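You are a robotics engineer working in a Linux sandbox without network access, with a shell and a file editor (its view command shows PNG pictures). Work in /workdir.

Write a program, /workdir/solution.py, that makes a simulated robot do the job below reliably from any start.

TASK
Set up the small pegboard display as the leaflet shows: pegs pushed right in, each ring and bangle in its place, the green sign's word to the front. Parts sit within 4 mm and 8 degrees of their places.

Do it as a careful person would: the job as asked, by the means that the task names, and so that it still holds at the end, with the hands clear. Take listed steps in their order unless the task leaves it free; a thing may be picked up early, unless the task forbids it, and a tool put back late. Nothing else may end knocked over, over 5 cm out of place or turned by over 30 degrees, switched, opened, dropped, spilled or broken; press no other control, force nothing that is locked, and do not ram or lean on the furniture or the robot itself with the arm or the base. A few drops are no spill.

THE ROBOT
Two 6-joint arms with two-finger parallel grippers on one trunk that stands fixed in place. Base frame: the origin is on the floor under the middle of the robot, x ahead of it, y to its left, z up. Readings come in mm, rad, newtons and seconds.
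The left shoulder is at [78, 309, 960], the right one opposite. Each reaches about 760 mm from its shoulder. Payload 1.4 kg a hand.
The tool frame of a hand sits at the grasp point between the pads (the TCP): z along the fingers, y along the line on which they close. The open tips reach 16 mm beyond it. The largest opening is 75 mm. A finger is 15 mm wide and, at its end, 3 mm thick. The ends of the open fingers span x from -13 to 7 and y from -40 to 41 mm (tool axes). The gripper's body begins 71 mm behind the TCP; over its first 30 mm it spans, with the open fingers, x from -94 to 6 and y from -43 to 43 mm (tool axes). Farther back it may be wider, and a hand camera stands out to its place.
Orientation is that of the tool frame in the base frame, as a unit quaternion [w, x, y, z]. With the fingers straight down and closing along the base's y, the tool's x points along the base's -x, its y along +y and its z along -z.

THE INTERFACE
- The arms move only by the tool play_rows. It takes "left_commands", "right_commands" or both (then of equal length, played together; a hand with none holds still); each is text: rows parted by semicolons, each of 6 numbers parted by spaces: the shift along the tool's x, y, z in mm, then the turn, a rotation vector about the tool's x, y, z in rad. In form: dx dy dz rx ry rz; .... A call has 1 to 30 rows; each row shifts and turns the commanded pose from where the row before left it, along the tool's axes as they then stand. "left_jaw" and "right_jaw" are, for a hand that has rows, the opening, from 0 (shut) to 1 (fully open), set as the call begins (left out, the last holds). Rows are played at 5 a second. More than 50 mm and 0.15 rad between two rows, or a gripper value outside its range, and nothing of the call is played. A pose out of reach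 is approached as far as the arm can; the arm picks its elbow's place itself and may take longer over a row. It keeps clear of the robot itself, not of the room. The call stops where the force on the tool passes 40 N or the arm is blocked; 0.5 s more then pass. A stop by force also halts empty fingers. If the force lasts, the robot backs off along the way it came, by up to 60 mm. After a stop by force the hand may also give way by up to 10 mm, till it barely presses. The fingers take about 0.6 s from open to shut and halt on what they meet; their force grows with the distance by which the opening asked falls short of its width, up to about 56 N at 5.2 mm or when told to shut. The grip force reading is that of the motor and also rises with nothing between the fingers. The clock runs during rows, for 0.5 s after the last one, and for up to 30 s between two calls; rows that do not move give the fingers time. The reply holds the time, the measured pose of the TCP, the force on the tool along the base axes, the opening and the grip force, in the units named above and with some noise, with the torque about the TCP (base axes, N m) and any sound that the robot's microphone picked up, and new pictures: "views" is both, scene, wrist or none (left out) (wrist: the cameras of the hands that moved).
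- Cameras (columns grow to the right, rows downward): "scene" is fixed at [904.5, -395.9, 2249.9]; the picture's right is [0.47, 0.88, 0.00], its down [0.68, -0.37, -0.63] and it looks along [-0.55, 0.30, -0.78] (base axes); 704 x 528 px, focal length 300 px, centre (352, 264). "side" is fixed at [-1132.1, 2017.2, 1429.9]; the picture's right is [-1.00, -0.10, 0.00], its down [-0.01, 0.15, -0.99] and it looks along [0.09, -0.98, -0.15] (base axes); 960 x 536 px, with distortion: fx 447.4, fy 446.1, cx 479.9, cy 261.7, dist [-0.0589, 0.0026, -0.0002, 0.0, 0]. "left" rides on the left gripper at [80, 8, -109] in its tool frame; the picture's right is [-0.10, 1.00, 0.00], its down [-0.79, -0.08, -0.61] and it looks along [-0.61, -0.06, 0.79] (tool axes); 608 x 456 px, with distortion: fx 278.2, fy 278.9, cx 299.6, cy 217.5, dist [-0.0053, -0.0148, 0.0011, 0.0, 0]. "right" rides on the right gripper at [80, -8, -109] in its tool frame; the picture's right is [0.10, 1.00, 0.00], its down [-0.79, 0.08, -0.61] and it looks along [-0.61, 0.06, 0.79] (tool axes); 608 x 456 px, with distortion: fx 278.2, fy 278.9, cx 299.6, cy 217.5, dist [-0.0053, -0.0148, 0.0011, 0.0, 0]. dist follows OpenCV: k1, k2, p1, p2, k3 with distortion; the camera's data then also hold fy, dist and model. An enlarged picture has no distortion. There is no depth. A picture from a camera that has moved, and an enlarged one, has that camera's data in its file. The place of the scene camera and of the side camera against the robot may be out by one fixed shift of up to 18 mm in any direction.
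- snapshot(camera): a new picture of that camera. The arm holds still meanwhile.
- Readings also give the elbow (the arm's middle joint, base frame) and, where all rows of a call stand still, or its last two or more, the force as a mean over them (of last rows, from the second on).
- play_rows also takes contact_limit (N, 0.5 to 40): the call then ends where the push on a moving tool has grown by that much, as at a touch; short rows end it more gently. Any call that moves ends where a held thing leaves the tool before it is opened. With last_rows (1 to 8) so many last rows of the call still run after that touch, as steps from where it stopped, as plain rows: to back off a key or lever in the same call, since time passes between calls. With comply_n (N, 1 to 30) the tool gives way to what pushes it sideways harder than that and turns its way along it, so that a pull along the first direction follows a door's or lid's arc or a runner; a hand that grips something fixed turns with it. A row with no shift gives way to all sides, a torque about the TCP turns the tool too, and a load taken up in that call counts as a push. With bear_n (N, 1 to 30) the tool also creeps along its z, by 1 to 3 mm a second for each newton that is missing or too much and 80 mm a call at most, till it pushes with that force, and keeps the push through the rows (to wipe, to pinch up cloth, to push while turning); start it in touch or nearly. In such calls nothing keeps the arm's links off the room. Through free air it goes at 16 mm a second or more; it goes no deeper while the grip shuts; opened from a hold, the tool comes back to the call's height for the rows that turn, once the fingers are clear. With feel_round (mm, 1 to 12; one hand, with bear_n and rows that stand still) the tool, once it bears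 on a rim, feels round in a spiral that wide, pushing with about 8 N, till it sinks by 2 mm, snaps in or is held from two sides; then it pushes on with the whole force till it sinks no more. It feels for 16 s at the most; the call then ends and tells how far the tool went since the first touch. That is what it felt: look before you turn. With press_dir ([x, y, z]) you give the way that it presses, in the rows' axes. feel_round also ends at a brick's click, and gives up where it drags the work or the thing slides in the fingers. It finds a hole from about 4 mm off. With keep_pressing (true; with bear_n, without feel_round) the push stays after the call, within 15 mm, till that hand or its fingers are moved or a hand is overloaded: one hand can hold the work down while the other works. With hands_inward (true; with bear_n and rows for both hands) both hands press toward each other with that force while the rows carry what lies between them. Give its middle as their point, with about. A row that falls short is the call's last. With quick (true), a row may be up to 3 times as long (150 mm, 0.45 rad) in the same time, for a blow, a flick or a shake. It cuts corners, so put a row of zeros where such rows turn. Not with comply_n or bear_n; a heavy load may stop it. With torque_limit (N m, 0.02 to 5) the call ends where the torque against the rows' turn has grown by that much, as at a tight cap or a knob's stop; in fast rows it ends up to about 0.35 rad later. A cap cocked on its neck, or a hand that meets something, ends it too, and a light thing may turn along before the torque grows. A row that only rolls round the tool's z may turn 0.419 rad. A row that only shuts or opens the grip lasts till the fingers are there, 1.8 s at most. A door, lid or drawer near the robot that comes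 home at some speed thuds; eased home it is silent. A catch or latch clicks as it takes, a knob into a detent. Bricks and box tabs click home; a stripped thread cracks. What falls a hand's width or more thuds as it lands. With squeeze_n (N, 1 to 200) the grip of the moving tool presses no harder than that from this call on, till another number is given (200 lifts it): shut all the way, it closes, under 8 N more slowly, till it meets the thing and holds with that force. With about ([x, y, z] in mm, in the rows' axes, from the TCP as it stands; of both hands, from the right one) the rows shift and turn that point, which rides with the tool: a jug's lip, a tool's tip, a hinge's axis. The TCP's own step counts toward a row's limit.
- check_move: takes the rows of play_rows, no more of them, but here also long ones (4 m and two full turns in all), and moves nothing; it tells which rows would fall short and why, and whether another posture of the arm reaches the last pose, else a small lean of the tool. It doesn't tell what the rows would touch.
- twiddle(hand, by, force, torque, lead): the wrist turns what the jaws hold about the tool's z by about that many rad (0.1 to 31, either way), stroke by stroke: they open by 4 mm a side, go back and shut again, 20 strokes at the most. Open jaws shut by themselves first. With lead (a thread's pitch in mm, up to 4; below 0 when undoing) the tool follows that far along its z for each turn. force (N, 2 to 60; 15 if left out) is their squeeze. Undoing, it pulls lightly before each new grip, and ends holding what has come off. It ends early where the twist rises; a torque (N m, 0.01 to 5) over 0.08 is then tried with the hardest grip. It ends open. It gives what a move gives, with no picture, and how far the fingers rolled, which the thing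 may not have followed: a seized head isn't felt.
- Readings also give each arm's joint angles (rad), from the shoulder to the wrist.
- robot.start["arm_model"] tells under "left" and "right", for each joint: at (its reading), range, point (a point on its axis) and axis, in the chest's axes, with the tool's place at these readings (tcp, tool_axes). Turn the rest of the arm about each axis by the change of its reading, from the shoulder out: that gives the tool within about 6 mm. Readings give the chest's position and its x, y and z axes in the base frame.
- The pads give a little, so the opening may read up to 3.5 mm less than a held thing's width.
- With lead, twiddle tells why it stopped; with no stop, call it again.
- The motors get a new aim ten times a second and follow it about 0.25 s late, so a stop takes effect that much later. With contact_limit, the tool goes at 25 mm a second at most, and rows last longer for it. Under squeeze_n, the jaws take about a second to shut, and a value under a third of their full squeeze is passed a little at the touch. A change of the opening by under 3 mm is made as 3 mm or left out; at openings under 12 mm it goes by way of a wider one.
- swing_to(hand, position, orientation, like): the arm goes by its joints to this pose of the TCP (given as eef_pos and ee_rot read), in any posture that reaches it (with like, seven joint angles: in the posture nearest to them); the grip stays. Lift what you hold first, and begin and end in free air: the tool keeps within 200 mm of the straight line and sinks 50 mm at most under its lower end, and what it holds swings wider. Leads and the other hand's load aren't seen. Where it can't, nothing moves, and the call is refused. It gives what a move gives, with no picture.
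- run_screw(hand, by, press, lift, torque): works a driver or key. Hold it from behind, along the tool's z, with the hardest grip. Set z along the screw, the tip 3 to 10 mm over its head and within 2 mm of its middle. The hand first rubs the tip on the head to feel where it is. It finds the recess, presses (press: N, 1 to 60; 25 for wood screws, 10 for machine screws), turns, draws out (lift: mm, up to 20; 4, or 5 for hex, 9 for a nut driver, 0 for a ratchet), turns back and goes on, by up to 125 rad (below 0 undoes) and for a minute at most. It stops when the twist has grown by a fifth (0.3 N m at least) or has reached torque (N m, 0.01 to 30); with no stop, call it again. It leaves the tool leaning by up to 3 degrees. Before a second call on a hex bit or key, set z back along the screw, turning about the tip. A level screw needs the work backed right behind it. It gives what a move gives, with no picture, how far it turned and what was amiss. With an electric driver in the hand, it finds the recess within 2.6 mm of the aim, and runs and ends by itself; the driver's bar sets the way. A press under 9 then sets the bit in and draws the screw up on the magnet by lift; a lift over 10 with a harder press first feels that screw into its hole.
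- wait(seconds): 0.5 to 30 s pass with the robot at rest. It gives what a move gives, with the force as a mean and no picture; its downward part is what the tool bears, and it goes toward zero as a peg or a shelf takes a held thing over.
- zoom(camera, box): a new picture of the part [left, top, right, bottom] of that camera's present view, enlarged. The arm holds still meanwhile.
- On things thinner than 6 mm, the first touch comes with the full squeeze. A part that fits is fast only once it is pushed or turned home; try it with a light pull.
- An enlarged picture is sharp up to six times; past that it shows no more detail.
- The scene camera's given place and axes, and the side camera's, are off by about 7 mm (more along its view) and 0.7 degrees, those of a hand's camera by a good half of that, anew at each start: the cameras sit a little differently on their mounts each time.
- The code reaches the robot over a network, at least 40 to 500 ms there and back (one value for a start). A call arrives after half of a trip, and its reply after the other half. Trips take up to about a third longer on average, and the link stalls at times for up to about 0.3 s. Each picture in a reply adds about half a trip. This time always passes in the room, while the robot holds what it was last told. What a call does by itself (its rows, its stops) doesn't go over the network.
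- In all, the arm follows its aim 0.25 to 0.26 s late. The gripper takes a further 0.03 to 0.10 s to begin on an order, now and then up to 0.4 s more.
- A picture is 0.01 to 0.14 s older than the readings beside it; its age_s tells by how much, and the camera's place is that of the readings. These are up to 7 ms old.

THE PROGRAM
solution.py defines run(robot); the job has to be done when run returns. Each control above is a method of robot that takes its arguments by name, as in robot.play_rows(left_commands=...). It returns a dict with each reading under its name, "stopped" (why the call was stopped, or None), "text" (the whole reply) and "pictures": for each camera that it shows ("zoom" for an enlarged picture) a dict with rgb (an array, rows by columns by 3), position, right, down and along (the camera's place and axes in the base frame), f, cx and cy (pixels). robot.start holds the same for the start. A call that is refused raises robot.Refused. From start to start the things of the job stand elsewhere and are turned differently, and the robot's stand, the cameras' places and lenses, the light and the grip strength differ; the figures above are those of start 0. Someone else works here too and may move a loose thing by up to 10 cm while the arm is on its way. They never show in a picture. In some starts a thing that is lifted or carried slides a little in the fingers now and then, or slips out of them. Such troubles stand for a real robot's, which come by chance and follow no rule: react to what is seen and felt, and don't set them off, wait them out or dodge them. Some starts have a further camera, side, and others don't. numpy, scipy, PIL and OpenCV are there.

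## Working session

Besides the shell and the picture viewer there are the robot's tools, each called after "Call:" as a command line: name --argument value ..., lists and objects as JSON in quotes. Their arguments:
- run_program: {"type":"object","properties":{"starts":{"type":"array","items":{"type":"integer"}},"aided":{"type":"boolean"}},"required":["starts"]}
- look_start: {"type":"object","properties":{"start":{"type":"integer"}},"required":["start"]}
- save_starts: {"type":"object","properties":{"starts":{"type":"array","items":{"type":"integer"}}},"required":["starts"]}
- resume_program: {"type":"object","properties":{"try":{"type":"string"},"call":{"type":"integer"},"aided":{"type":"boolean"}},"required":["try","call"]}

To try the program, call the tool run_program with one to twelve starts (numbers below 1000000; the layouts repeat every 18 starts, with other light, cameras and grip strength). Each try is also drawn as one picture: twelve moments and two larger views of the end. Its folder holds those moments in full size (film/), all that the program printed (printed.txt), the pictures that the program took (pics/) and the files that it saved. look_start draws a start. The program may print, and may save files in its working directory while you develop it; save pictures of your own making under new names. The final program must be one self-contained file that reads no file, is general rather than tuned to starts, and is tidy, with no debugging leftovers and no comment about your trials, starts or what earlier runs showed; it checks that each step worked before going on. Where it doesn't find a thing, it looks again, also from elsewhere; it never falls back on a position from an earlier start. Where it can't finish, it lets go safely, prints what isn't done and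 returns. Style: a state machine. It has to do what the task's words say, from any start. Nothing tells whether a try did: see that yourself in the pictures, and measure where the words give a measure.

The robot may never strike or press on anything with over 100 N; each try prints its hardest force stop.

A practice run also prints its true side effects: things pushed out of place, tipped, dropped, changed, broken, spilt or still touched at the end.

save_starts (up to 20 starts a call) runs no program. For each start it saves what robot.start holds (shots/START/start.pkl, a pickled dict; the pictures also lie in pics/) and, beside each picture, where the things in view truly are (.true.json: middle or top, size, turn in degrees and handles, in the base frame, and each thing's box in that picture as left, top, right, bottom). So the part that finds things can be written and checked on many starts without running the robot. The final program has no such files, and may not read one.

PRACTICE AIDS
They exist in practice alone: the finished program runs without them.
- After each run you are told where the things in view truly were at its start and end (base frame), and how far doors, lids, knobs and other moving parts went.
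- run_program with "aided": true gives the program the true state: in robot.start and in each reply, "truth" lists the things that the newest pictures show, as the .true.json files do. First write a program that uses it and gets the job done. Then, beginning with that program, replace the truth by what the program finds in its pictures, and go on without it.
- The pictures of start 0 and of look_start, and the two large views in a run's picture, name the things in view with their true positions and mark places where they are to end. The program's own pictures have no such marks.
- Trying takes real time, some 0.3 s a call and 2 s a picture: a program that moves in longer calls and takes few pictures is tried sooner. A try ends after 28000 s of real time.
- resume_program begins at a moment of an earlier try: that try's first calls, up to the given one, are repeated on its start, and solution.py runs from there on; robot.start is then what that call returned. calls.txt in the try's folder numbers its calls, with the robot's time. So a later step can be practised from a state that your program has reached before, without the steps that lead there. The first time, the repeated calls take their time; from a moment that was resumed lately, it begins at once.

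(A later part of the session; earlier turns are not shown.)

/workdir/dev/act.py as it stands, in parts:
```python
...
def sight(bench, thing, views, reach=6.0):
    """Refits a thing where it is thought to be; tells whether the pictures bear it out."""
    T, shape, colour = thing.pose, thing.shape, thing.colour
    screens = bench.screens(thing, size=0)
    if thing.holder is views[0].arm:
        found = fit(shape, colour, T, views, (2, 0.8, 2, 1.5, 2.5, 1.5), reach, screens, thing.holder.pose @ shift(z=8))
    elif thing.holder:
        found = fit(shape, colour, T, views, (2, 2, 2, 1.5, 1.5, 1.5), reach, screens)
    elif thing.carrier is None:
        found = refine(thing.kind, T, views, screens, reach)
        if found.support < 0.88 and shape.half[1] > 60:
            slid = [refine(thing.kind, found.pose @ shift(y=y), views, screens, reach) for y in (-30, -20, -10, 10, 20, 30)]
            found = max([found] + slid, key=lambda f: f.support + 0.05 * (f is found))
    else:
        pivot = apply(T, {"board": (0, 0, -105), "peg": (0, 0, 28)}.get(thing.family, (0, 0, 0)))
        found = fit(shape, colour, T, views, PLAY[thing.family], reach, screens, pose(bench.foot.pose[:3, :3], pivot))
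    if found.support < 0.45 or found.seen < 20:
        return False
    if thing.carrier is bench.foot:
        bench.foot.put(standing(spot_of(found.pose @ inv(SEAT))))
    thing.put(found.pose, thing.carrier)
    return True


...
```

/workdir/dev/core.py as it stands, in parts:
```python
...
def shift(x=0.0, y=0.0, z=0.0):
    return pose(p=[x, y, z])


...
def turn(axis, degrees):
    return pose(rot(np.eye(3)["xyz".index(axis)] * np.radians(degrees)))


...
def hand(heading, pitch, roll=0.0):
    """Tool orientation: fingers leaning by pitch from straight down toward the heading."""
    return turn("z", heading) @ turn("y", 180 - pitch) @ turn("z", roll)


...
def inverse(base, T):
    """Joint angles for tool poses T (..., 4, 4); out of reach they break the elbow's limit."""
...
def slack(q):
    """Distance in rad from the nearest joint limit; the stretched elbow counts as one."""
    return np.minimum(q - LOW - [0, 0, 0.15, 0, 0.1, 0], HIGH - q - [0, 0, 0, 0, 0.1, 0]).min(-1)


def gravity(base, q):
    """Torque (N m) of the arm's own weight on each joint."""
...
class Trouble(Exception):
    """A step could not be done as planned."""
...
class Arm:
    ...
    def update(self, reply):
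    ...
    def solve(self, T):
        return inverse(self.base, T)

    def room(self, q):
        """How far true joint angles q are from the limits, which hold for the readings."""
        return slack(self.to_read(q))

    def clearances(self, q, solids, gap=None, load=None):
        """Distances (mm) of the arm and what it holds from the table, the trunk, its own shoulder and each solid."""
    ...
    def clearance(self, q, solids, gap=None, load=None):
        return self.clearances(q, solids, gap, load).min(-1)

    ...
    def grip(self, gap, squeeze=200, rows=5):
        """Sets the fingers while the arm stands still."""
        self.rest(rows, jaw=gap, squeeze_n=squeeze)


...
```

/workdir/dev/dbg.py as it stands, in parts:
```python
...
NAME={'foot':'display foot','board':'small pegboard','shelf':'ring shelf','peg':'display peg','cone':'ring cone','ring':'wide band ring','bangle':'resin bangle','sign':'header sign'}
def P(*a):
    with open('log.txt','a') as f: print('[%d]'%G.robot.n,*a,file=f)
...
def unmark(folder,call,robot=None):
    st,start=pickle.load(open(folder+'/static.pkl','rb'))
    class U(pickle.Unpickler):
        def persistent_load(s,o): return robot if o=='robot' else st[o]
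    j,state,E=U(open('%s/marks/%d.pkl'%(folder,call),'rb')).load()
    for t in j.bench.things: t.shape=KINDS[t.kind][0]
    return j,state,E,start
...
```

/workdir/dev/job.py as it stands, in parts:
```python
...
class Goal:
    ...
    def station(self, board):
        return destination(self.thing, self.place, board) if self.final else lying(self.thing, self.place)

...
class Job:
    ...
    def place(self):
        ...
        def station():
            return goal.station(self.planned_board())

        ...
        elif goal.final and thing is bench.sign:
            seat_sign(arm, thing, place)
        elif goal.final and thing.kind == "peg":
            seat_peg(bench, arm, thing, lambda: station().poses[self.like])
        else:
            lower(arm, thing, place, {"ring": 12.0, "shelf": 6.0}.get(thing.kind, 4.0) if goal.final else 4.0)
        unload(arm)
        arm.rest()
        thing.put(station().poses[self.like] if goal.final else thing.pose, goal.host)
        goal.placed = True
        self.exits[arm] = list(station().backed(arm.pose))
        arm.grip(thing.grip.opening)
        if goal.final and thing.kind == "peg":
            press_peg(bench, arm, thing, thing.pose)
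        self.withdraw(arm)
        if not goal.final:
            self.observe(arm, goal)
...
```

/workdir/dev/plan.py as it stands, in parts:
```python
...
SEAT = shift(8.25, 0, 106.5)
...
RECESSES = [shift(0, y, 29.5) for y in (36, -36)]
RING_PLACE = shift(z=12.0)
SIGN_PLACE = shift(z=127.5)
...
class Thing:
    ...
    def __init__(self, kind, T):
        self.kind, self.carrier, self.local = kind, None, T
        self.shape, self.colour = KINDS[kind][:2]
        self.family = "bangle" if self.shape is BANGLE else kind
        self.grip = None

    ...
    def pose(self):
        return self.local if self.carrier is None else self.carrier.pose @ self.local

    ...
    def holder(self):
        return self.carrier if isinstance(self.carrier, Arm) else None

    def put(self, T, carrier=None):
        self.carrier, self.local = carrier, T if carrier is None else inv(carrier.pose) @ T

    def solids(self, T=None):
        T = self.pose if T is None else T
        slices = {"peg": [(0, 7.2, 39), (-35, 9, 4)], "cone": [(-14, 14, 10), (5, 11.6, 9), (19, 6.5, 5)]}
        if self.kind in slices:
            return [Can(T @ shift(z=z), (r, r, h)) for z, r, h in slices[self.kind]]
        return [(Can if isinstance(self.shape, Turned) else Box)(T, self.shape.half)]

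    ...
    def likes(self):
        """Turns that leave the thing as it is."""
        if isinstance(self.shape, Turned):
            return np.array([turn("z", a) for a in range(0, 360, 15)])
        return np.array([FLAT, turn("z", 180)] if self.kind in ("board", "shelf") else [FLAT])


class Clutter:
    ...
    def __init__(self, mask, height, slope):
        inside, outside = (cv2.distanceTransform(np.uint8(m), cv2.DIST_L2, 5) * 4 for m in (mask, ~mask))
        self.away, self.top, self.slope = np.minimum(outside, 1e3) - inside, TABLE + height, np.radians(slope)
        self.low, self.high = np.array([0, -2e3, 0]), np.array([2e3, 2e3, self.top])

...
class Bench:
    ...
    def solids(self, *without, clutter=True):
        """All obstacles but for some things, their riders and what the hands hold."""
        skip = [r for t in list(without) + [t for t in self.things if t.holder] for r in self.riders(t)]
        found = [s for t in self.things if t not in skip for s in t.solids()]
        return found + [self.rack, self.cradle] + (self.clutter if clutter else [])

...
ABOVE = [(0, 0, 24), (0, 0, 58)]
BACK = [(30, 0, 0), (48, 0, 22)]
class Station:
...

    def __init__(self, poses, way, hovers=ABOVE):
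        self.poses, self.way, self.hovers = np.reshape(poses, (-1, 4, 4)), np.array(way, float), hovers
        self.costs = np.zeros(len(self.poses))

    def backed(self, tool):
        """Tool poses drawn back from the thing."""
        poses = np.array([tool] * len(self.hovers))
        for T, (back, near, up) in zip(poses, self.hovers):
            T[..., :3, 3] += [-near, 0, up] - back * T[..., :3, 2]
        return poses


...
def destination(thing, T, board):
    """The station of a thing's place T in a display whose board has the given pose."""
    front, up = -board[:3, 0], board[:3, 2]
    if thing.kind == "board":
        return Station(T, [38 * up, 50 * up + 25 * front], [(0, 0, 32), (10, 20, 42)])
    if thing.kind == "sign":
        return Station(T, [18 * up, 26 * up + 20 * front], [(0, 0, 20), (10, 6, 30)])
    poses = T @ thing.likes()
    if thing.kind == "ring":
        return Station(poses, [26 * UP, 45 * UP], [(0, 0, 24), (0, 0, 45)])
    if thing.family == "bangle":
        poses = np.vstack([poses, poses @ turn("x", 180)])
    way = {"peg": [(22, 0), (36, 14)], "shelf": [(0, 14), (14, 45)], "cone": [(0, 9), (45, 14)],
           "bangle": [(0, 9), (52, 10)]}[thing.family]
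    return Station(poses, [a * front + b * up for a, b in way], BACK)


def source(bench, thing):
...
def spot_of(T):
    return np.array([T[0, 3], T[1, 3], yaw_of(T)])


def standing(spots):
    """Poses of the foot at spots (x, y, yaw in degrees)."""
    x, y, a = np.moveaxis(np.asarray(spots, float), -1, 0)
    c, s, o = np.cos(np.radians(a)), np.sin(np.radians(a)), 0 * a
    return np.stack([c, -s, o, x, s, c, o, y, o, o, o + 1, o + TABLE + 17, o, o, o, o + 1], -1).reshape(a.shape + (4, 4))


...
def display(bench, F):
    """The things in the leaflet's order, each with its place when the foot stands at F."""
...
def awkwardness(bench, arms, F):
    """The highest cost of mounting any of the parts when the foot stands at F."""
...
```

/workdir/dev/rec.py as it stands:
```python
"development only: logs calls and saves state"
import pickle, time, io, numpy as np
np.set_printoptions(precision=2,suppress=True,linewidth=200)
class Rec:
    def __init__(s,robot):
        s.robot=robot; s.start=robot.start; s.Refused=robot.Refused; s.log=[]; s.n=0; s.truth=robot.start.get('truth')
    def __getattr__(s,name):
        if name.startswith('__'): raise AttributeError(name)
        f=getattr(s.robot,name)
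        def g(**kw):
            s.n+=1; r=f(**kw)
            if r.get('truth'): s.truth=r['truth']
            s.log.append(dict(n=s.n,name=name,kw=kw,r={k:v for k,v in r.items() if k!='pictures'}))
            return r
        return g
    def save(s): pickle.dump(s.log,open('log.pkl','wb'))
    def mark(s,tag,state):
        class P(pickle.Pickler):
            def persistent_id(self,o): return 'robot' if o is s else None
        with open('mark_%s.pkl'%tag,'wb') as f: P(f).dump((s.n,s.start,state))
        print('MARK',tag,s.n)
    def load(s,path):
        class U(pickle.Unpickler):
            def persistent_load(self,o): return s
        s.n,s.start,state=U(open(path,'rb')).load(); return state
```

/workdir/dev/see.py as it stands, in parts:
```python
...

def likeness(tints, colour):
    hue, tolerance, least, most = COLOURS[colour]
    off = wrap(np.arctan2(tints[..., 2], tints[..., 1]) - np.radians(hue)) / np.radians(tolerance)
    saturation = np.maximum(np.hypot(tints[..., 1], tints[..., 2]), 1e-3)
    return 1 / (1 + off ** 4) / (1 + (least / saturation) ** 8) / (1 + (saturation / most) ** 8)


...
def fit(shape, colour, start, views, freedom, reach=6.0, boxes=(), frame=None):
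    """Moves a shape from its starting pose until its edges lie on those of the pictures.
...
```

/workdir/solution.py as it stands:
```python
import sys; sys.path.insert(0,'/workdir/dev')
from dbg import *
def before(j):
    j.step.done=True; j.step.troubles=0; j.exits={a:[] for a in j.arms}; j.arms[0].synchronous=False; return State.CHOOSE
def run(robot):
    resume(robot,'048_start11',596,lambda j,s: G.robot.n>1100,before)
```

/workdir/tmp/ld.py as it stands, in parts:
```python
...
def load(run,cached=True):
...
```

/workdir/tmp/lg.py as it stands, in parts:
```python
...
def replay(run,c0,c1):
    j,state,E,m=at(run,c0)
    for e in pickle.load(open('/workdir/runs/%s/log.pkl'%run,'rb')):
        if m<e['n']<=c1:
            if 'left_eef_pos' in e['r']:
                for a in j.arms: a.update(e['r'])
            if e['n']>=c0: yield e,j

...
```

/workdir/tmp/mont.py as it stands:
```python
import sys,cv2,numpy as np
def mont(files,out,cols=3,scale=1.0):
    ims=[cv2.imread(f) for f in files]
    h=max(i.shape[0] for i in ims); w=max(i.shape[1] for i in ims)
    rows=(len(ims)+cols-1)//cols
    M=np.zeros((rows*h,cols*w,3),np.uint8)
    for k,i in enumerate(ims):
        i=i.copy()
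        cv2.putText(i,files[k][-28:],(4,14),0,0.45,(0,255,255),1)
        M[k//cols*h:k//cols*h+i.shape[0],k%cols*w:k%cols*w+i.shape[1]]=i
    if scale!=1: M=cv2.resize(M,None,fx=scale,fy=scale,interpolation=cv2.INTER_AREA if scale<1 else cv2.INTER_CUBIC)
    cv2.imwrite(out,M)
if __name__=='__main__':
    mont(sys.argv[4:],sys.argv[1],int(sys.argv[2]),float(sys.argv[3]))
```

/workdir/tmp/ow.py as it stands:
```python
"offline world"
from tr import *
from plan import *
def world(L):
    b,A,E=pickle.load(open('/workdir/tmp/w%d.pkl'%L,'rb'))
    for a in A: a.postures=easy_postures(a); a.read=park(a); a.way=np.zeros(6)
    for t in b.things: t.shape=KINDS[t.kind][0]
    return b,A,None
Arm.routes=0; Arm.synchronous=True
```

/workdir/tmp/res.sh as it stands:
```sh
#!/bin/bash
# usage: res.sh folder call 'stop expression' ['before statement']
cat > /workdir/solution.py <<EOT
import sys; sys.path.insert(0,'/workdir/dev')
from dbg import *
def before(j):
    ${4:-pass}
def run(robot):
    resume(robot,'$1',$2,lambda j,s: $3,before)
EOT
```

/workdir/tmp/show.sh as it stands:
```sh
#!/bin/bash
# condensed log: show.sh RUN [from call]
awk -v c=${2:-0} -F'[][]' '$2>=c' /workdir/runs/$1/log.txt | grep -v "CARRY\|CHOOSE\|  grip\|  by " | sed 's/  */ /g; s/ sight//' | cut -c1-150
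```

```bash
cd /workdir; export OMP_NUM_THREADS=1 OPENBLAS_NUM_THREADS=1
sed -i 's/RING_PLACE = shift(z=12.0)/RING_PLACE = shift(z=10.0)/' dev/plan.py
python3 - <<'E'
s=open('dev/act.py').read()
old=s[s.index("    if thing.holder is views[0].arm:"):s.index("    elif thing.carrier is None:")]
new='''    if thing.holder:
        play = (2, 0.8, 2, 1.5, 2.5, 1.5) if thing.holder is views[0].arm else (2, 2, 2, 1.5, 1.5, 1.5)
        found = fit(shape, colour, T, views, play, reach, screens, thing.holder.pose @ shift(z=8))
        if found.support < 0.45:
            found = fit(shape, None, T, views, play, reach, screens, thing.holder.pose @ shift(z=8))
'''
s=s.replace(old,new)
open('dev/act.py','w').write(s)
s=open('dev/see.py').read()
s=s.replace('''def likeness(tints, colour):
''','''def likeness(tints, colour):
    """How well tints match a colour, from 0 to 1; None stands for any colour."""
    if colour is None:
        return np.ones(tints.shape[:-1])
''')
open('dev/see.py','w').write(s)
E
cd tmp; cat > t4.py <<'E'
from ow import *
b,A,_=world(2)
print(spot_of(b.foot.pose), awkwardness(b,A,b.foot.pose))
F=standing([519,-43,12]); solids=b.foot.solids(F)+[b.rack,b.cradle]+b.clutter
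for th,T in display(b,F):
    if th.kind=='shelf': break
    solids+=th.solids(T)
st=destination(th,T,F@SEAT)
for arm in A:
  for h in (-45,-30,-15,0,15,30,45):
    for r in (-90,90):
      for tilt in (0,5):
        g=turn('y',tilt)@shift(-8, 0, 0) @ hand(h, 90, r) @ shift(z=-8)
        tool=T@g; stops=np.array([tool,*st.backed(tool)]+[pose(p=d)@tool for d in st.way]); q=arm.solve(stops)
        if arm.room(q).min()>-.15: print(arm.name,h,r,tilt,arm.room(q).round(2),q[0].round(2),arm.clearance(q,solids,34).round(0))
E
python3 t4.py
```

```text
[512.75 -38.4   12.56] 1.580619781446203
left -30 90 5 [ 0.01 -0.07 -0.06  0.04  0.1 ] [-0.89  1.06  2.11 -1.49  1.    1.46] [15.  8. -5. 14. 30.]
left -15 -90 5 [-0.05 -0.11 -0.09 -0.02  0.05] [-0.8   1.04  2.22 -1.55  0.83 -1.69] [ 2. 10. -2.  0. 25.]
left -15 90 0 [ 0.03 -0.03 -0.02  0.06  0.1 ] [-0.96  1.18  1.89 -1.47  0.66  1.55] [17. 11. -3. 17. 29.]
left -15 90 5 [0.22 0.18 0.21 0.25 0.31] [-0.96  1.09  1.93 -1.29  0.67  1.42] [19. 14.  4. 18. 30.]
left 0 -90 0 [-0.08 -0.12 -0.09 -0.06 -0.01] [-0.9   1.14  2.05 -1.59  0.46 -1.6 ] [11.  8. -7.  8. 23.]
left 0 -90 5 [0.17 0.17 0.13 0.21 0.19] [-0.9   1.03  2.1  -1.33  0.47 -1.78] [10. 10.  4.  9. 30.]
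left 0 90 0 [0.22 0.17 0.13 0.23 0.2 ] [-0.99  1.24  1.66 -1.28  0.37  1.53] [11. 22. 15.  8. 28.]
left 0 90 5 [0.24 0.18 0.15 0.24 0.22] [-0.99  1.14  1.7  -0.99  0.39  1.31] [10. 26. 27.  9. 30.]
left 15 90 0 [-0.03 -0.09 -0.12 -0.03 -0.06] [-0.99  1.32  1.38 -0.99  0.11  1.44] [ 2. 15. 24.  0. 22.]
left 15 90 5 [ 0.   -0.03 -0.04  0.   -0.01] [-0.99  1.21  1.34 -0.25  0.15  0.87] [ 2. 15. 26.  0. 25.]
right -30 -90 0 [0.14 0.08 0.04 0.14 0.12] [ 0.97  1.27  1.6  -1.28  2.86 -1.55] [ -2.   4.  12. -12.  15.]
right -30 -90 5 [0.15 0.09 0.05 0.15 0.13] [ 0.97  1.17  1.64 -0.96  2.85 -1.35] [ -5.   4.  15. -10.  19.]
right -30 90 0 [-0.06 -0.09 -0.06 -0.04 -0.01] [ 0.91  1.16  2.02 -1.59  2.79  1.58] [16. 14.  1. 13. 27.]
right -30 90 5 [0.21 0.14 0.09 0.21 0.19] [ 0.91  1.04  2.07 -1.31  2.79  1.74] [15. 14. 10. 14. 30.]
right -15 -90 0 [0.07 0.02 0.02 0.09 0.11] [ 0.95  1.2   1.84 -1.46  2.58 -1.56] [ 2. 15.  8.  0. 22.]
right -15 -90 5 [0.27 0.25 0.28 0.3  0.34] [ 0.95  1.11  1.89 -1.26  2.57 -1.45] [ 2. 15. 12.  0. 25.]
right -15 90 5 [-0.01 -0.06 -0.02  0.02  0.07] [ 0.82  1.04  2.21 -1.54  2.44  1.65] [19. 12. -1. 18. 30.]
right 0 -90 5 [0.07 0.   0.02 0.1  0.15] [ 0.9   1.06  2.08 -1.46  2.26 -1.49] [10. 13. -1.  9. 30.]
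right 45 90 5 [ 0.   -0.07 -0.07  0.03  0.05] [ 0.33  1.1   2.08 -1.53  0.9   1.59] [ -6. -14.  -3.  -7.  -7.]
```

```bash
cd /workdir; export OMP_NUM_THREADS=1 OPENBLAS_NUM_THREADS=1
python3 - <<'E'
s=open('dev/plan.py').read()
s=s.replace('''    def __init__(self, poses, way, hovers=ABOVE):
        self.poses, self.way, self.hovers = np.reshape(poses, (-1, 4, 4)), np.array(way, float), hovers
        self.costs = np.zeros(len(self.poses))
''','''    def __init__(self, poses, way, hovers=ABOVE, costs=0.0):
        self.poses, self.way, self.hovers = np.reshape(poses, (-1, 4, 4)), np.array(way, float), hovers
        self.costs = costs + np.zeros(len(self.poses))
''')
s=s.replace('''    poses = T @ thing.likes()
    if thing.kind == "ring":''','''    poses, costs = T @ thing.likes(), 0.0
    if thing.kind == "ring":''')
s=s.replace('''        poses = np.vstack([poses, poses @ turn("x", 180)])
''','''        poses = np.vstack([poses, poses @ turn("x", 180)])
    if thing.kind == "shelf":
        # A level hand is hard to come by, so the shelf may come down with its front edge a little higher.
        tilts, edge = np.array([0, 3, 6]), pose(board[:3, :3], T[:3, 3] - 25 * front)
        poses, costs = np.vstack([edge @ turn("y", a) @ inv(edge) @ poses for a in tilts]), np.repeat(tilts / 10, 2)
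''')
s=s.replace("[a * front + b * up for a, b in way], BACK)","[a * front + b * up for a, b in way], BACK, costs)")
open('dev/plan.py','w').write(s)
s=open('dev/job.py').read()
s=s.replace("thing.put(station().poses[self.like] if goal.final else thing.pose, goal.host)","thing.put(goal.place if goal.final else thing.pose, goal.host)")
open('dev/job.py','w').write(s)
E
ls runs/051_start11/marks | sort -n | head -20 | tr '\n' ' '
bash tmp/res.sh 051_start11 662 'G.robot.n>1200 or (j.step.troubles>2)' "[setattr(s,'local',RING_PLACE) for s in j.steps if s.thing.kind=='ring']; r=[t for t in j.bench.all('ring') if t.carrier][0]; r.local=RING_PLACE"
sed -n 1,12p runs/051_start11/calls.txt | cut -c1-100
cd tmp; (nohup python3 dry.py 2 9 11 13 0 1 3 4 5 > dryA.txt 2>&1 &)
```

```text
596.pkl 612.pkl 614.pkl 630.pkl 632.pkl 644.pkl 646.pkl 661.pkl 663.pkl 666.pkl 667.pkl 669.pkl 672.pkl 673.pkl 675.pkl 678.pkl 679.pkl 681.pkl 684.pkl 685.pkl 1 1.9 s play_rows
2 4.8 s play_rows
3 9.8 s play_rows
4 11.2 s play_rows
5 11.4 s snapshot
6 14.9 s play_rows
7 16.2 s play_rows
8 16.5 s snapshot
9 20.6 s play_rows
10 21.9 s play_rows
11 22.1 s snapshot
12 25.6 s play_rows
```

```bash
cd /workdir; bash tmp/res.sh 051_start11 661 'G.robot.n>1200 or (j.step.troubles>2)' "[setattr(s,'local',RING_PLACE) for s in j.steps if s.thing.kind=='ring']; r=[t for t in j.bench.all('ring') if t.carrier][0]; r.local=RING_PLACE"
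```

```text
(no output)
```

Call:
resume_program --try "051_start11" --call 661 --aided true

```text
start 11: the program ran to its end; ended at 1297 s after 62 calls; force stops 0; side effects: none; picture: runs/052_start11/film.png
truly, at the start (base frame, mm): display foot middle [450.0, 3.0, 757.0], turned -82.0 degrees; small pegboard middle [411.0, 299.0, 865.0], turned -1.0 degrees; display peg middle [274.0, 115.0, 759.0], turned -80.0 degrees; display peg middle [281.0, 77.0, 759.0], turned -80.0 degrees; display peg middle [287.0, 42.0, 759.0], turned -80.0 degrees; display peg middle [293.0, 6.0, 759.0], turned -80.0 degrees; display peg middle [299.0, -29.0, 759.0], turned -80.0 degrees; display peg middle [305.0, -65.0, 759.0], turned -80.0 degrees; ring shelf middle [329.0, 209.0, 748.0], turned 176.0 degrees; ring cone middle [557.0, -225.0, 764.0], turned -105.0 degrees; wide band ring middle [506.0, -228.0, 744.0], turned -66.0 degrees; ring cone middle [440.0, -259.0, 764.0], turned -94.0 degrees; wide band ring middle [421.0, -189.0, 744.0], turned -80.0 degrees; resin bangle middle [321.0, -277.0, 748.0], turned -101.0 degrees; resin bangle middle [210.0, -152.0, 748.0], turned -103.0 degrees; resin bangle middle [209.0, -289.0, 748.0], turned -86.0 degrees
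truly, at the end (base frame, mm): display foot middle [481.0, -16.0, 757.0], turned -76.0 degrees; small pegboard middle [488.0, -15.0, 864.0], turned -76.0 degrees; display peg middle [479.0, -110.0, 945.0], turned 102.0 degrees; display peg middle [480.0, -109.0, 855.0], turned 104.0 degrees; display peg middle [435.0, 64.0, 945.0], turned 106.0 degrees; display peg middle [459.0, -23.0, 809.0], turned 121.0 degrees; display peg middle [437.0, 65.0, 809.0], turned 120.0 degrees; display peg middle [457.0, -23.0, 945.0], turned 106.0 degrees; ring shelf middle [444.0, 19.0, 817.0], turned -76.0 degrees; ring cone middle [549.0, -228.0, 764.0], turned -106.0 degrees; wide band ring middle [576.0, -169.0, 744.0], turned 61.0 degrees; ring cone middle [433.0, 53.0, 847.0], turned 86.0 degrees; wide band ring middle [431.0, 52.0, 857.0], turned 141.0 degrees; resin bangle middle [321.0, -277.0, 748.0], turned -101.0 degrees; resin bangle middle [210.0, -152.0, 748.0], turned -103.0 degrees; resin bangle middle [209.0, -289.0, 748.0], turned -86.0 degrees
pick: the ring is not where it was
place: the right arm does not reach
check: the cone is not where it was
```

```bash
cd /workdir; bash tmp/show.sh 052_start11; cat tmp/dryA.txt
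```

```text
[663] cone held sup 0.97 n 78 d [ 0.7 0.5 -0.1] [-0.3 -2. 1.1] err [ 0.6 0.7 -0.1]
[663] PLACE cone 73s
[666] board sup 0.91 n 119 d [-0.5 1.1 0. ] [ 0.1 -0.4 0.2] err [-0.5 0.1 -1.2]
[666] shelf sup 0.99 n 143 d [ 1.9 0.4 -0.7] [ 1. -4.2 -0.1] err [2. 0.6 0.1]
[666] cone held sup 1.00 n 80 d [0. 0.1 0. ] [ 0. -0.1 -0.1] err [-0.5 0.5 0. ]
[669] board sup 1.00 n 30 d [ 0.8 -0.1 -0.2] [-0. 0.1 -0.2] err [ 0.3 0. -1.4]
[669] shelf sup 1.00 n 39 d [0.5 0.1 0. ] [0.1 0.2 0.2] err [ 3.4 0.9 -0. ]
[669] cone held sup 0.61 n 69 d [-0.2 0.1 0.2] [ 0. -0.4 0. ] err [ 0.2 0.9 -0.8]
[672] settle 0.36 in 2
[677] CHECK cone 90s
[679] board sup 0.94 n 52 d [-1.5 -0.7 0.6] [ 0.1 -0.7 0.2] err [-0.2 -0.7 -0.8]
[679] shelf sup 0.77 n 96 d [-0.6 -0.6 -1.8] [-1.4 3.2 -0.6] err [ 0.8 0.5 -0.6]
[679] cone sup 0.89 n 57 d [-1.1 -2. 0.9] [ 2. -0.7 0. ] err [ 1.6 -0.4 -0.6]
[679] misfit 2.4 mm 2.1 deg [-1.45 -1.71 0.9 ]
[679] PICK ring 91s
[684] ring FAILED sup 0.00 n 149 d [0.8 0.3 0. ] [-0. 0. 0.] err [ 55.1 -12.4 -0.7]
[684] TROUBLE the ring is not where it was ['pick', 'approach']
[684] RECOVER ring 97s
[685] SEARCH ring 97s
[691] PICK ring 104s
[695] ring sup 0.93 n 149 d [-1.5 0.2 0.2] [ 0.1 -0.1 0. ] err [ 0.8 0.2 -0.3]
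[698] ring sup 0.99 n 151 d [ 0.8 0.5 -0.5] [ 0. -0.2 -0. ] err [ 1.6 0.8 -0.8]
[701] settle 0.64 in 2
[706] ring held sup 1.00 n 88 d [-0.4 0.9 0.3] [ 0.1 -0.2 -0. ] err [ 1.1 0.9 -1. ]
[706] PLACE ring 117s
[709] cone sup 0.99 n 104 d [3.5 1.5 0.1] [1.1 0.8 0.6] err [1.9 2.1 0.2]
[709] ring held sup 0.90 n 88 d [-0.2 0. 0.6] [ 0.2 -1.4 -0. ] err [ 3.4 2.7 -2.2]
[712] cone sup 1.00 n 44 d [4.3 0.7 0.5] [0. 0. 0.] err [6.3 2.9 0.7]
[712] ring held sup 0.84 n 89 d [-0. -0. -0.] [0.4 0.2 0. ] err [ 6.9 2.6 -0.6]
[717] settle 3.77 in 4
[720] TROUBLE the right arm does not reach ['place', 'withdraw', 'move', 'line']
[720] RECOVER ring 132s
[720] CHECK ring 132s
[723] cone FAILED sup 0.04 n 72 d [0.6 0.7 0.2] [0. 0. 0.] err [14.8 6.6 0.9]
[723] TROUBLE the cone is not where it was ['check', 'observe']
[723] misfit 0.0 mm 0.0 deg [0. 0. 0.]
[723] RECOVER ring 137s
L2 | board:l3 | peg:r2 > | peg:r2 > | peg:r2 > | peg:r2 > | peg:r2 > | peg:r2 > | shelf:r6 > | ring:r1 | cone:l2 (PICK 17s) > | ring:r1 | cone:r3 > | orange:r6 | teal:r0 | pink:r0 | purple:r5 | sign:l4 
   TROUBLE PLACE sign: the left arm does not reach @['place', 'seat_sign', 'move', 'line'] [432, 153] 65s
L9 (PREPARE 13s) slide[516.0, -30.0, 12.0] | board:l3 | peg:r2 > | peg:r3 > | peg:r2 > | peg:r2 > | peg:r2 > | peg:r2 > | shelf:r7 > | ring:r1 | cone:l3 > | ring:r4 | cone:r3 > | orange:r6 | teal:r0 | pink:r0 | purple:r5 | sign:l4 
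   TROUBLE PLACE sign: the left arm does not reach @['place', 'seat_sign', 'move', 'line'] [448, 157] 65s
```

```bash
cd /workdir; export OMP_NUM_THREADS=1 OPENBLAS_NUM_THREADS=1; python3 tmp/mont.py tmp/m.jpg 3 0.7 runs/052_start11/s0{669,679,709,712,723}.jpg; cd tmp; python3 - <<'E'
from lg import *
for e,j in replay('052_start11',707,720):
    a=j.arms[1]; print(e['n'],e['name'],a.read.round(2),'room %.2f'%slack(a.read),a.pose[:3,3].round(1),a.force.round(0),a.clearances(a.q,j.bench.solids()).round(0).min(),a.clearances(a.q,j.bench.solids()).argmin())
print([ (t.kind) for t in j.bench.things]); print(len(j.bench.solids()))
print(j.step.thing.grip.pose.round(2))
E
```

```text
Traceback (most recent call last):
  File "<stdin>", line 2, in <module>
  File "/workdir/tmp/lg.py", line 10, in replay
    j,state,E,m=at(run,c0)
                ~~^^^^^^^^
  File "/workdir/tmp/lg.py", line 8, in at
    j,state,E,start=unmark(f,m); return j,state,E,m
                    ~~~~~~^^^^^
  File "/workdir/dev/dbg.py", line 97, in unmark
    j,state,E=U(open('%s/marks/%d.pkl'%(folder,call),'rb')).load()
              ~~~~~~~~~~~~~~~~~~~~~~~~~~~~~~~~~~~~~~~~~~~~~~~~~~^^
  File "/workdir/dev/act.py", line 19, in __init__
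    super().__init__("the %s is not where it was" % thing.kind)
                                                    ^^^^^^^^^^
AttributeError: 'str' object has no attribute 'kind'. Did you mean: 'find'?
```

View /workdir/tmp/m.jpg

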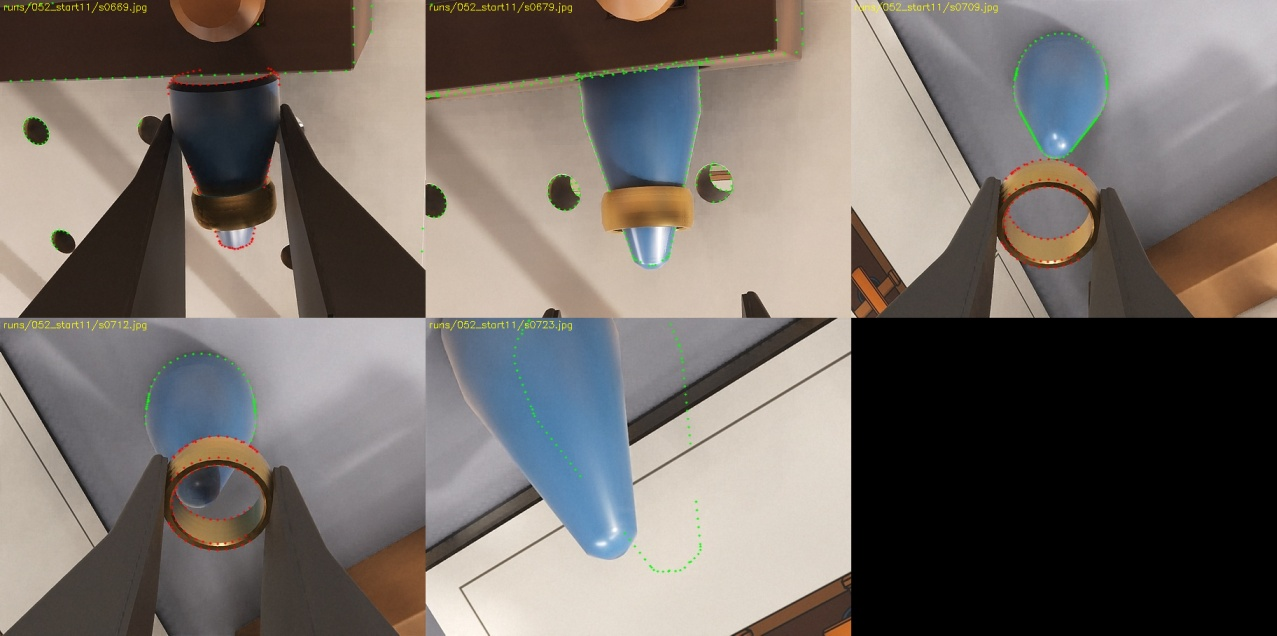

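```bash
cd /workdir; export OMP_NUM_THREADS=1 OPENBLAS_NUM_THREADS=1; python3 - <<'E'
s=open('dev/dbg.py').read()
s=s.replace("def P(*a):","def _lost(s,thing): Trouble.__init__(s,'the %s is not where it was'%getattr(thing,'kind','?')); s.thing=thing\nLost.__init__=_lost\ndef P(*a):")
open('dev/dbg.py','w').write(s)
E
cd tmp; python3 - <<'E'
from lg import *
for e,j in replay('052_start11',707,720):
    a=j.arms[1]; c=a.clearances(a.q,j.bench.solids()); print(e['n'],e['name'],a.read.round(2),'room %.2f'%slack(a.read),a.pose[:3,3].round(1),a.force.round(0),c.min().round(),c.argmin(),c[-2:].round())
print(len(j.bench.solids()))
print(j.step.thing.grip.pose.round(2),a.pose.round(2))
b=j.bench
for c in b.clutter:
    print([ (x,int(c.away[int((x-100)/4),int((-225+700)/4)])) for x in range(540,700,12)])
E
cat dryA.txt | tail -n +5
```

```text
707 play_rows [ 0.22  1.09  0.72  1.23  1.57 -0.85] room 0.27 [ 538.1 -239.2  837. ] [-7. -2. -0.] 22.0 4 [30. 45.]
708 play_rows [ 0.22  1.09  0.71  1.23  1.57 -0.85] room 0.26 [ 540.2 -238.7  838.7] [-3. -1. -1.] 23.0 4 [30. 42.]
709 zoom [ 0.22  1.09  0.71  1.23  1.57 -0.85] room 0.26 [ 540.2 -238.7  838.7] [-3. -1. -1.] 23.0 4 [30. 42.]
710 play_rows [ 0.22  1.2   0.6   1.28  1.56 -0.87] room 0.15 [ 541.4 -236.5  814.6] [-14.  -5.  -1.] 4.0 24 [35. 23.]
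711 play_rows [ 0.22  1.22  0.59  1.29  1.56 -0.87] room 0.14 [ 540.4 -237.7  809.3] [10.  2. -0.] -1.0 24 [32. 20.]
712 zoom [ 0.22  1.22  0.59  1.29  1.56 -0.87] room 0.14 [ 540.4 -237.7  809.3] [10.  2. -0.] -1.0 24 [32. 20.]
713 play_rows [ 0.22  1.27  0.49  1.32  1.56 -0.87] room 0.04 [ 548.1 -235.   807.2] [-12.  -2.   2.] -3.0 24 [24. 16.]
714 play_rows [ 0.22  1.28  0.49  1.3   1.57 -0.87] room 0.04 [ 550.8 -235.9  800.8] [-14.  -3.   0.] -5.0 24 [20. 14.]
715 play_rows [ 0.22  1.3   0.51  1.31  1.56 -0.87] room 0.06 [ 541.6 -237.1  790.9] [ 3.  1. -1.] -10.0 23 [25.  8.]
716 play_rows [ 0.22  1.28  0.51  1.31  1.56 -0.87] room 0.06 [ 542.9 -236.3  795.9] [-3. -1. -1.] -14.0 24 [27. 11.]
717 play_rows [ 0.22  1.27  0.5   1.3   1.56 -0.87] room 0.05 [ 548.5 -235.4  805.2] [-8. -2. -0.] -5.0 24 [24. 16.]
718 play_rows [ 0.22  1.25  0.55  1.27  1.56 -0.87] room 0.10 [ 549.9 -235.1  803.5] [2. 1. 5.] -5.0 24 [24. 15.]
719 play_rows [ 0.22  1.25  0.52  1.28  1.56 -0.87] room 0.07 [ 551.9 -234.7  808.4] [8. 2. 0.] -1.0 24 [23. 18.]
720 play_rows [ 0.22  1.25  0.51  1.29  1.56 -0.87] room 0.06 [ 553.6 -234.4  810.9] [-11.  -2.  -1.] 3.0 24 [23. 19.]
31
[[-1.    0.    0.   -1.36]
 [ 0.    1.    0.    0.  ]
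 [-0.    0.   -1.   12.8 ]
 [ 0.    0.    0.    1.  ]] [[  -0.49   -0.87    0.02  553.58]
 [  -0.87    0.49    0.   -234.43]
 [  -0.01   -0.01   -1.    810.93]
 [   0.      0.      0.      1.  ]]
[(540, 48), (552, 36), (564, 24), (576, 12), (588, -4), (600, -12), (612, -24), (624, -36), (636, -48), (648, -60), (660, -71), (672, -61), (684, -53), (696, -46)]
[(540, 48), (552, 36), (564, 24), (576, 12), (588, -4), (600, -12), (612, -24), (624, -36), (636, -48), (648, -60), (660, -71), (672, -61), (684, -53), (696, -46)]
```

View /workdir/runs/052_start11/film.png

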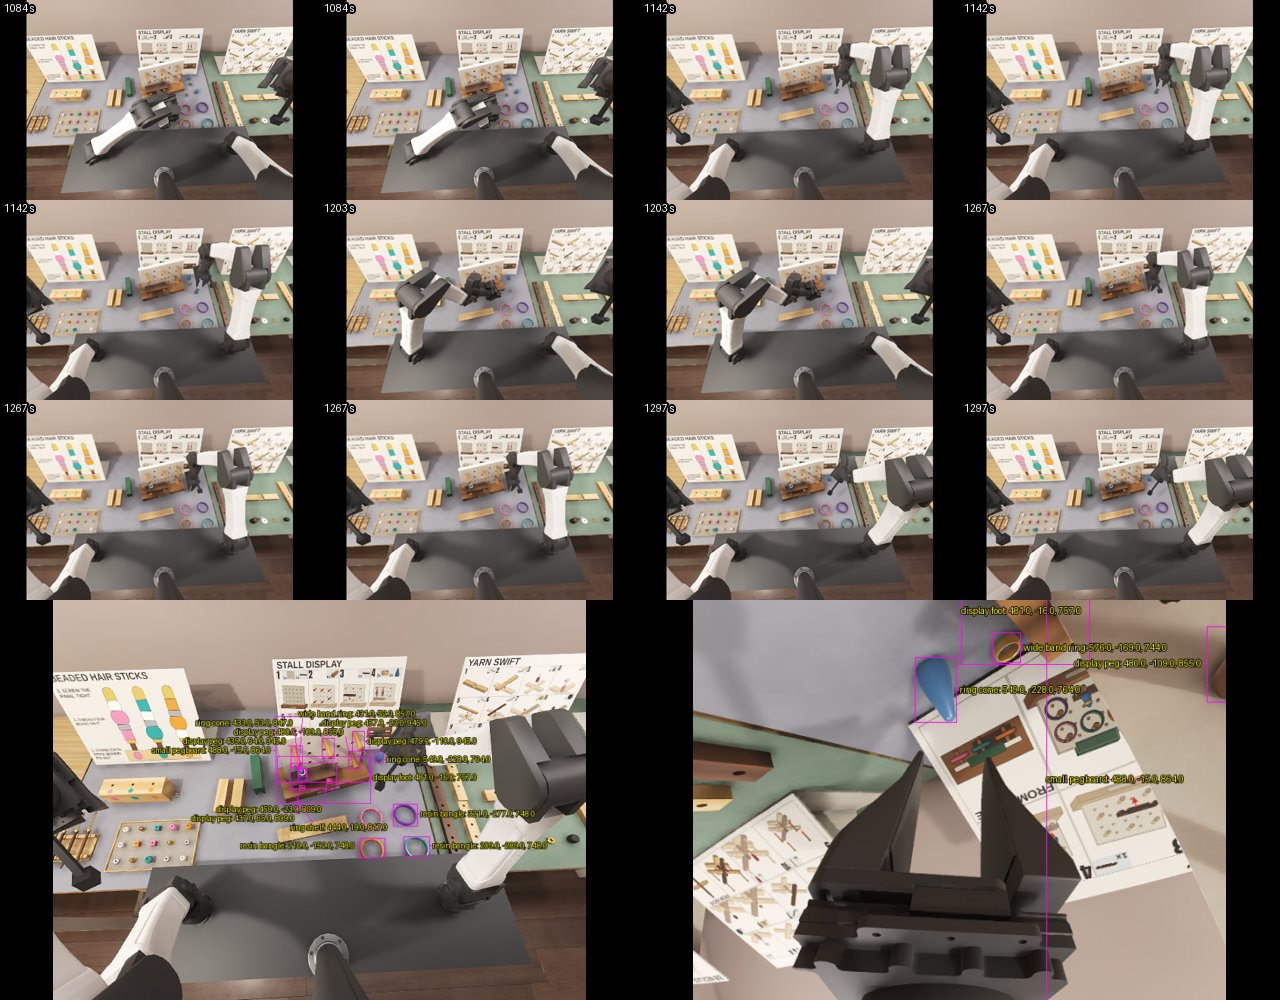

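```bash
cd /workdir/tmp; export OMP_NUM_THREADS=1 OPENBLAS_NUM_THREADS=1; cat > sag.py <<'E'
from lg import *
np.set_printoptions(precision=1,suppress=True,linewidth=150)
def data(runs):
  D={'left':[],'right':[]}
  for run in runs:
    f='/workdir/runs/'+run
    if not os.path.exists(f+'/marks'): continue
    marks=sorted(int(x[:-4]) for x in os.listdir(f+'/marks'))
    log=pickle.load(open(f+'/log.pkl','rb'))
    for m,m2 in zip(marks,marks[1:]):
        try: j,state,E,start=unmark(f,m)
        except Exception as ex: continue
        ok={a.name:getattr(a,'synchronous',True) for a in j.arms}
        held={a.name:any(t.holder is a and t.kind in('board',) for t in j.bench.things) for a in j.arms}
        if state.name in('SLIDE',): continue
        for e in log:
            if not m<e['n']<=m2 or 'left_eef_pos' not in e['r']: continue
            for a in j.arms:
                rows=e['kw'].get(a.name+'_commands'); b=a.read; c0=inverse(a.stand,a.command)
                a.update(e['r'])
                if e['r']['stopped'] or e['name']=='swing_to': ok[a.name]=False
                if rows:
                    cs=[c0]
                    for r in rows.split(';'):
                        r=np.array(r.split(),float); a.command=a.command@pose(rot(r[3:]),r[:3]); cs.append(inverse(a.stand,a.command))
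                    cs=np.array(cs); way=np.sign(cs[-1]-cs[max(-5,-len(cs))])
                    mono=np.all(np.diff(cs[-6:],axis=0)*way>=0,0)&(np.abs(cs[-1]-cs[max(-6,-len(cs))])>0.03)&((a.read-b)*way>0.02)
                    if ok[a.name] and not held[a.name] and not(state.name=='PLACE' and j.step.thing.kind=='peg' and len(cs)>20 and np.abs(a.read-b).max()<.1):
                        D[a.name].append((a.read,cs[-1]-a.read,way*mono,gravity(a.base,a.read)))
  return D
D=data(sys.argv[1:])
for name,d in D.items():
    q,lag,way,g=map(np.array,zip(*d)); print(name,len(q))
    for k in range(6):
        s=way[:,k]!=0; y=lag[s,k]*1000
        def fit_(cols):
            A=np.array(cols).T; x=least_squares(lambda x:A@x-y,np.zeros(A.shape[1]),loss='soft_l1').x; r=A@x-y; return x,'mad %.2f p90 %.2f'%(np.median(np.abs(r)),np.percentile(np.abs(r),90))
        w=way[s,k]; G_=g[s,k]
        print(k,s.sum(),'g',G_.min().round(1),G_.max().round(1),*fit_([1+0*w,w]),'|',*fit_([1+0*w,w,G_]),'|',*fit_([1+0*w,w,G_,w*np.abs(G_)]))
E
python3 sag.py 046_start11 047_start11 048_start11 051_start11 052_start11 045_start11 044_start11 043_start11; cat dryA.txt | tail -n +5
```

```text
left 279
0 42 g -0.1 0.0 [0.2 3.9] mad 0.94 p90 4.12 | [ 0.1  3.9 -0.5] mad 0.96 p90 4.14 | [ 0.1  3.2 -0.9  7.9] mad 0.91 p90 4.11
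1 58 g 0.3 11.5 [-3.7 13.3] mad 4.62 p90 12.34 | [-0.1 13.7 -0.5] mad 4.63 p90 10.19 | [-5.3 -1.   0.1  1.8] mad 2.70 p90 8.08
2 41 g 2.5 5.7 [-0.8  9.5] mad 3.00 p90 7.99 | [ 3.   9.2 -0.8] mad 3.09 p90 8.40 | [ 4.2 -0.2 -0.9  2.1] mad 2.50 p90 8.07
3 56 g -0.3 1.4 [-0.8 12.7] mad 4.72 p90 15.11 | [  8.9   9.7 -12.1] mad 3.87 p90 15.46 | [  8.2   7.1 -10.1   4.1] mad 4.42 p90 14.61
4 43 g -0.4 0.3 [0.  6.9] mad 1.97 p90 5.91 | [-0.6  7.3  9.3] mad 1.78 p90 5.71 | [-0.5  7.5  6.9 -3.5] mad 1.73 p90 5.61
5 38 g -0.1 0.1 [3.3 8.7] mad 2.07 p90 9.07 | [  2.6   8.2 -16.9] mad 1.73 p90 8.88 | [  3.2   9.4 -10.8 -19.5] mad 1.70 p90 9.33
right 154
0 27 g -0.1 0.1 [-3.6  5.4] mad 1.97 p90 7.69 | [-3.6  4.7 20.3] mad 1.41 p90 7.15 | [ -3.4   5.2  26.8 -15.1] mad 1.35 p90 7.43
1 55 g 0.5 12.9 [-0.5 15.6] mad 4.55 p90 8.30 | [ 8.7 18.3 -1.1] mad 3.53 p90 7.87 | [ 1.9  9.8 -0.5  0.8] mad 3.27 p90 6.64
2 45 g 3.3 5.5 [3.6 7.4] mad 3.92 p90 11.89 | [-7.   8.1  2.3] mad 3.63 p90 12.23 | [-14.9  17.3   3.9  -1.8] mad 3.66 p90 12.22
3 61 g -0.1 1.0 [-4.9 11.9] mad 4.03 p90 10.86 | [-4.7 12.  -0.6] mad 4.25 p90 10.83 | [-4.5 10.7 -2.3  4.4] mad 3.98 p90 11.04
4 20 g -0.3 0.4 [-2.9  8.9] mad 2.05 p90 4.82 | [-3.2 10.   4.7] mad 2.15 p90 4.53 | [-3.5  9.1 69.7 67. ] mad 1.71 p90 4.47
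5 28 g -0.1 0.1 [-2.  7.] mad 2.55 p90 8.09 | [-1.6  6.8 27.4] mad 2.52 p90 7.94 | [-1.7  6.6 22.4  8.9] mad 2.18 p90 7.62
L11 (PREPARE 12s) slide[477.0, -6.0, 12.0] | board:l2 | peg:r2 > | peg:r2 > | peg:r2 > | peg:r2 > | peg:r2 > | peg:r2 > | shelf:l2 rest[257, 240] | shelf:r10 > | ring:r1 | cone:r3 > | ring:r1 | cone:r3 > | orange:r6 | teal:r0 | pink:l6 | purple:r5 | sign:l3 [481, 163] 68s
```

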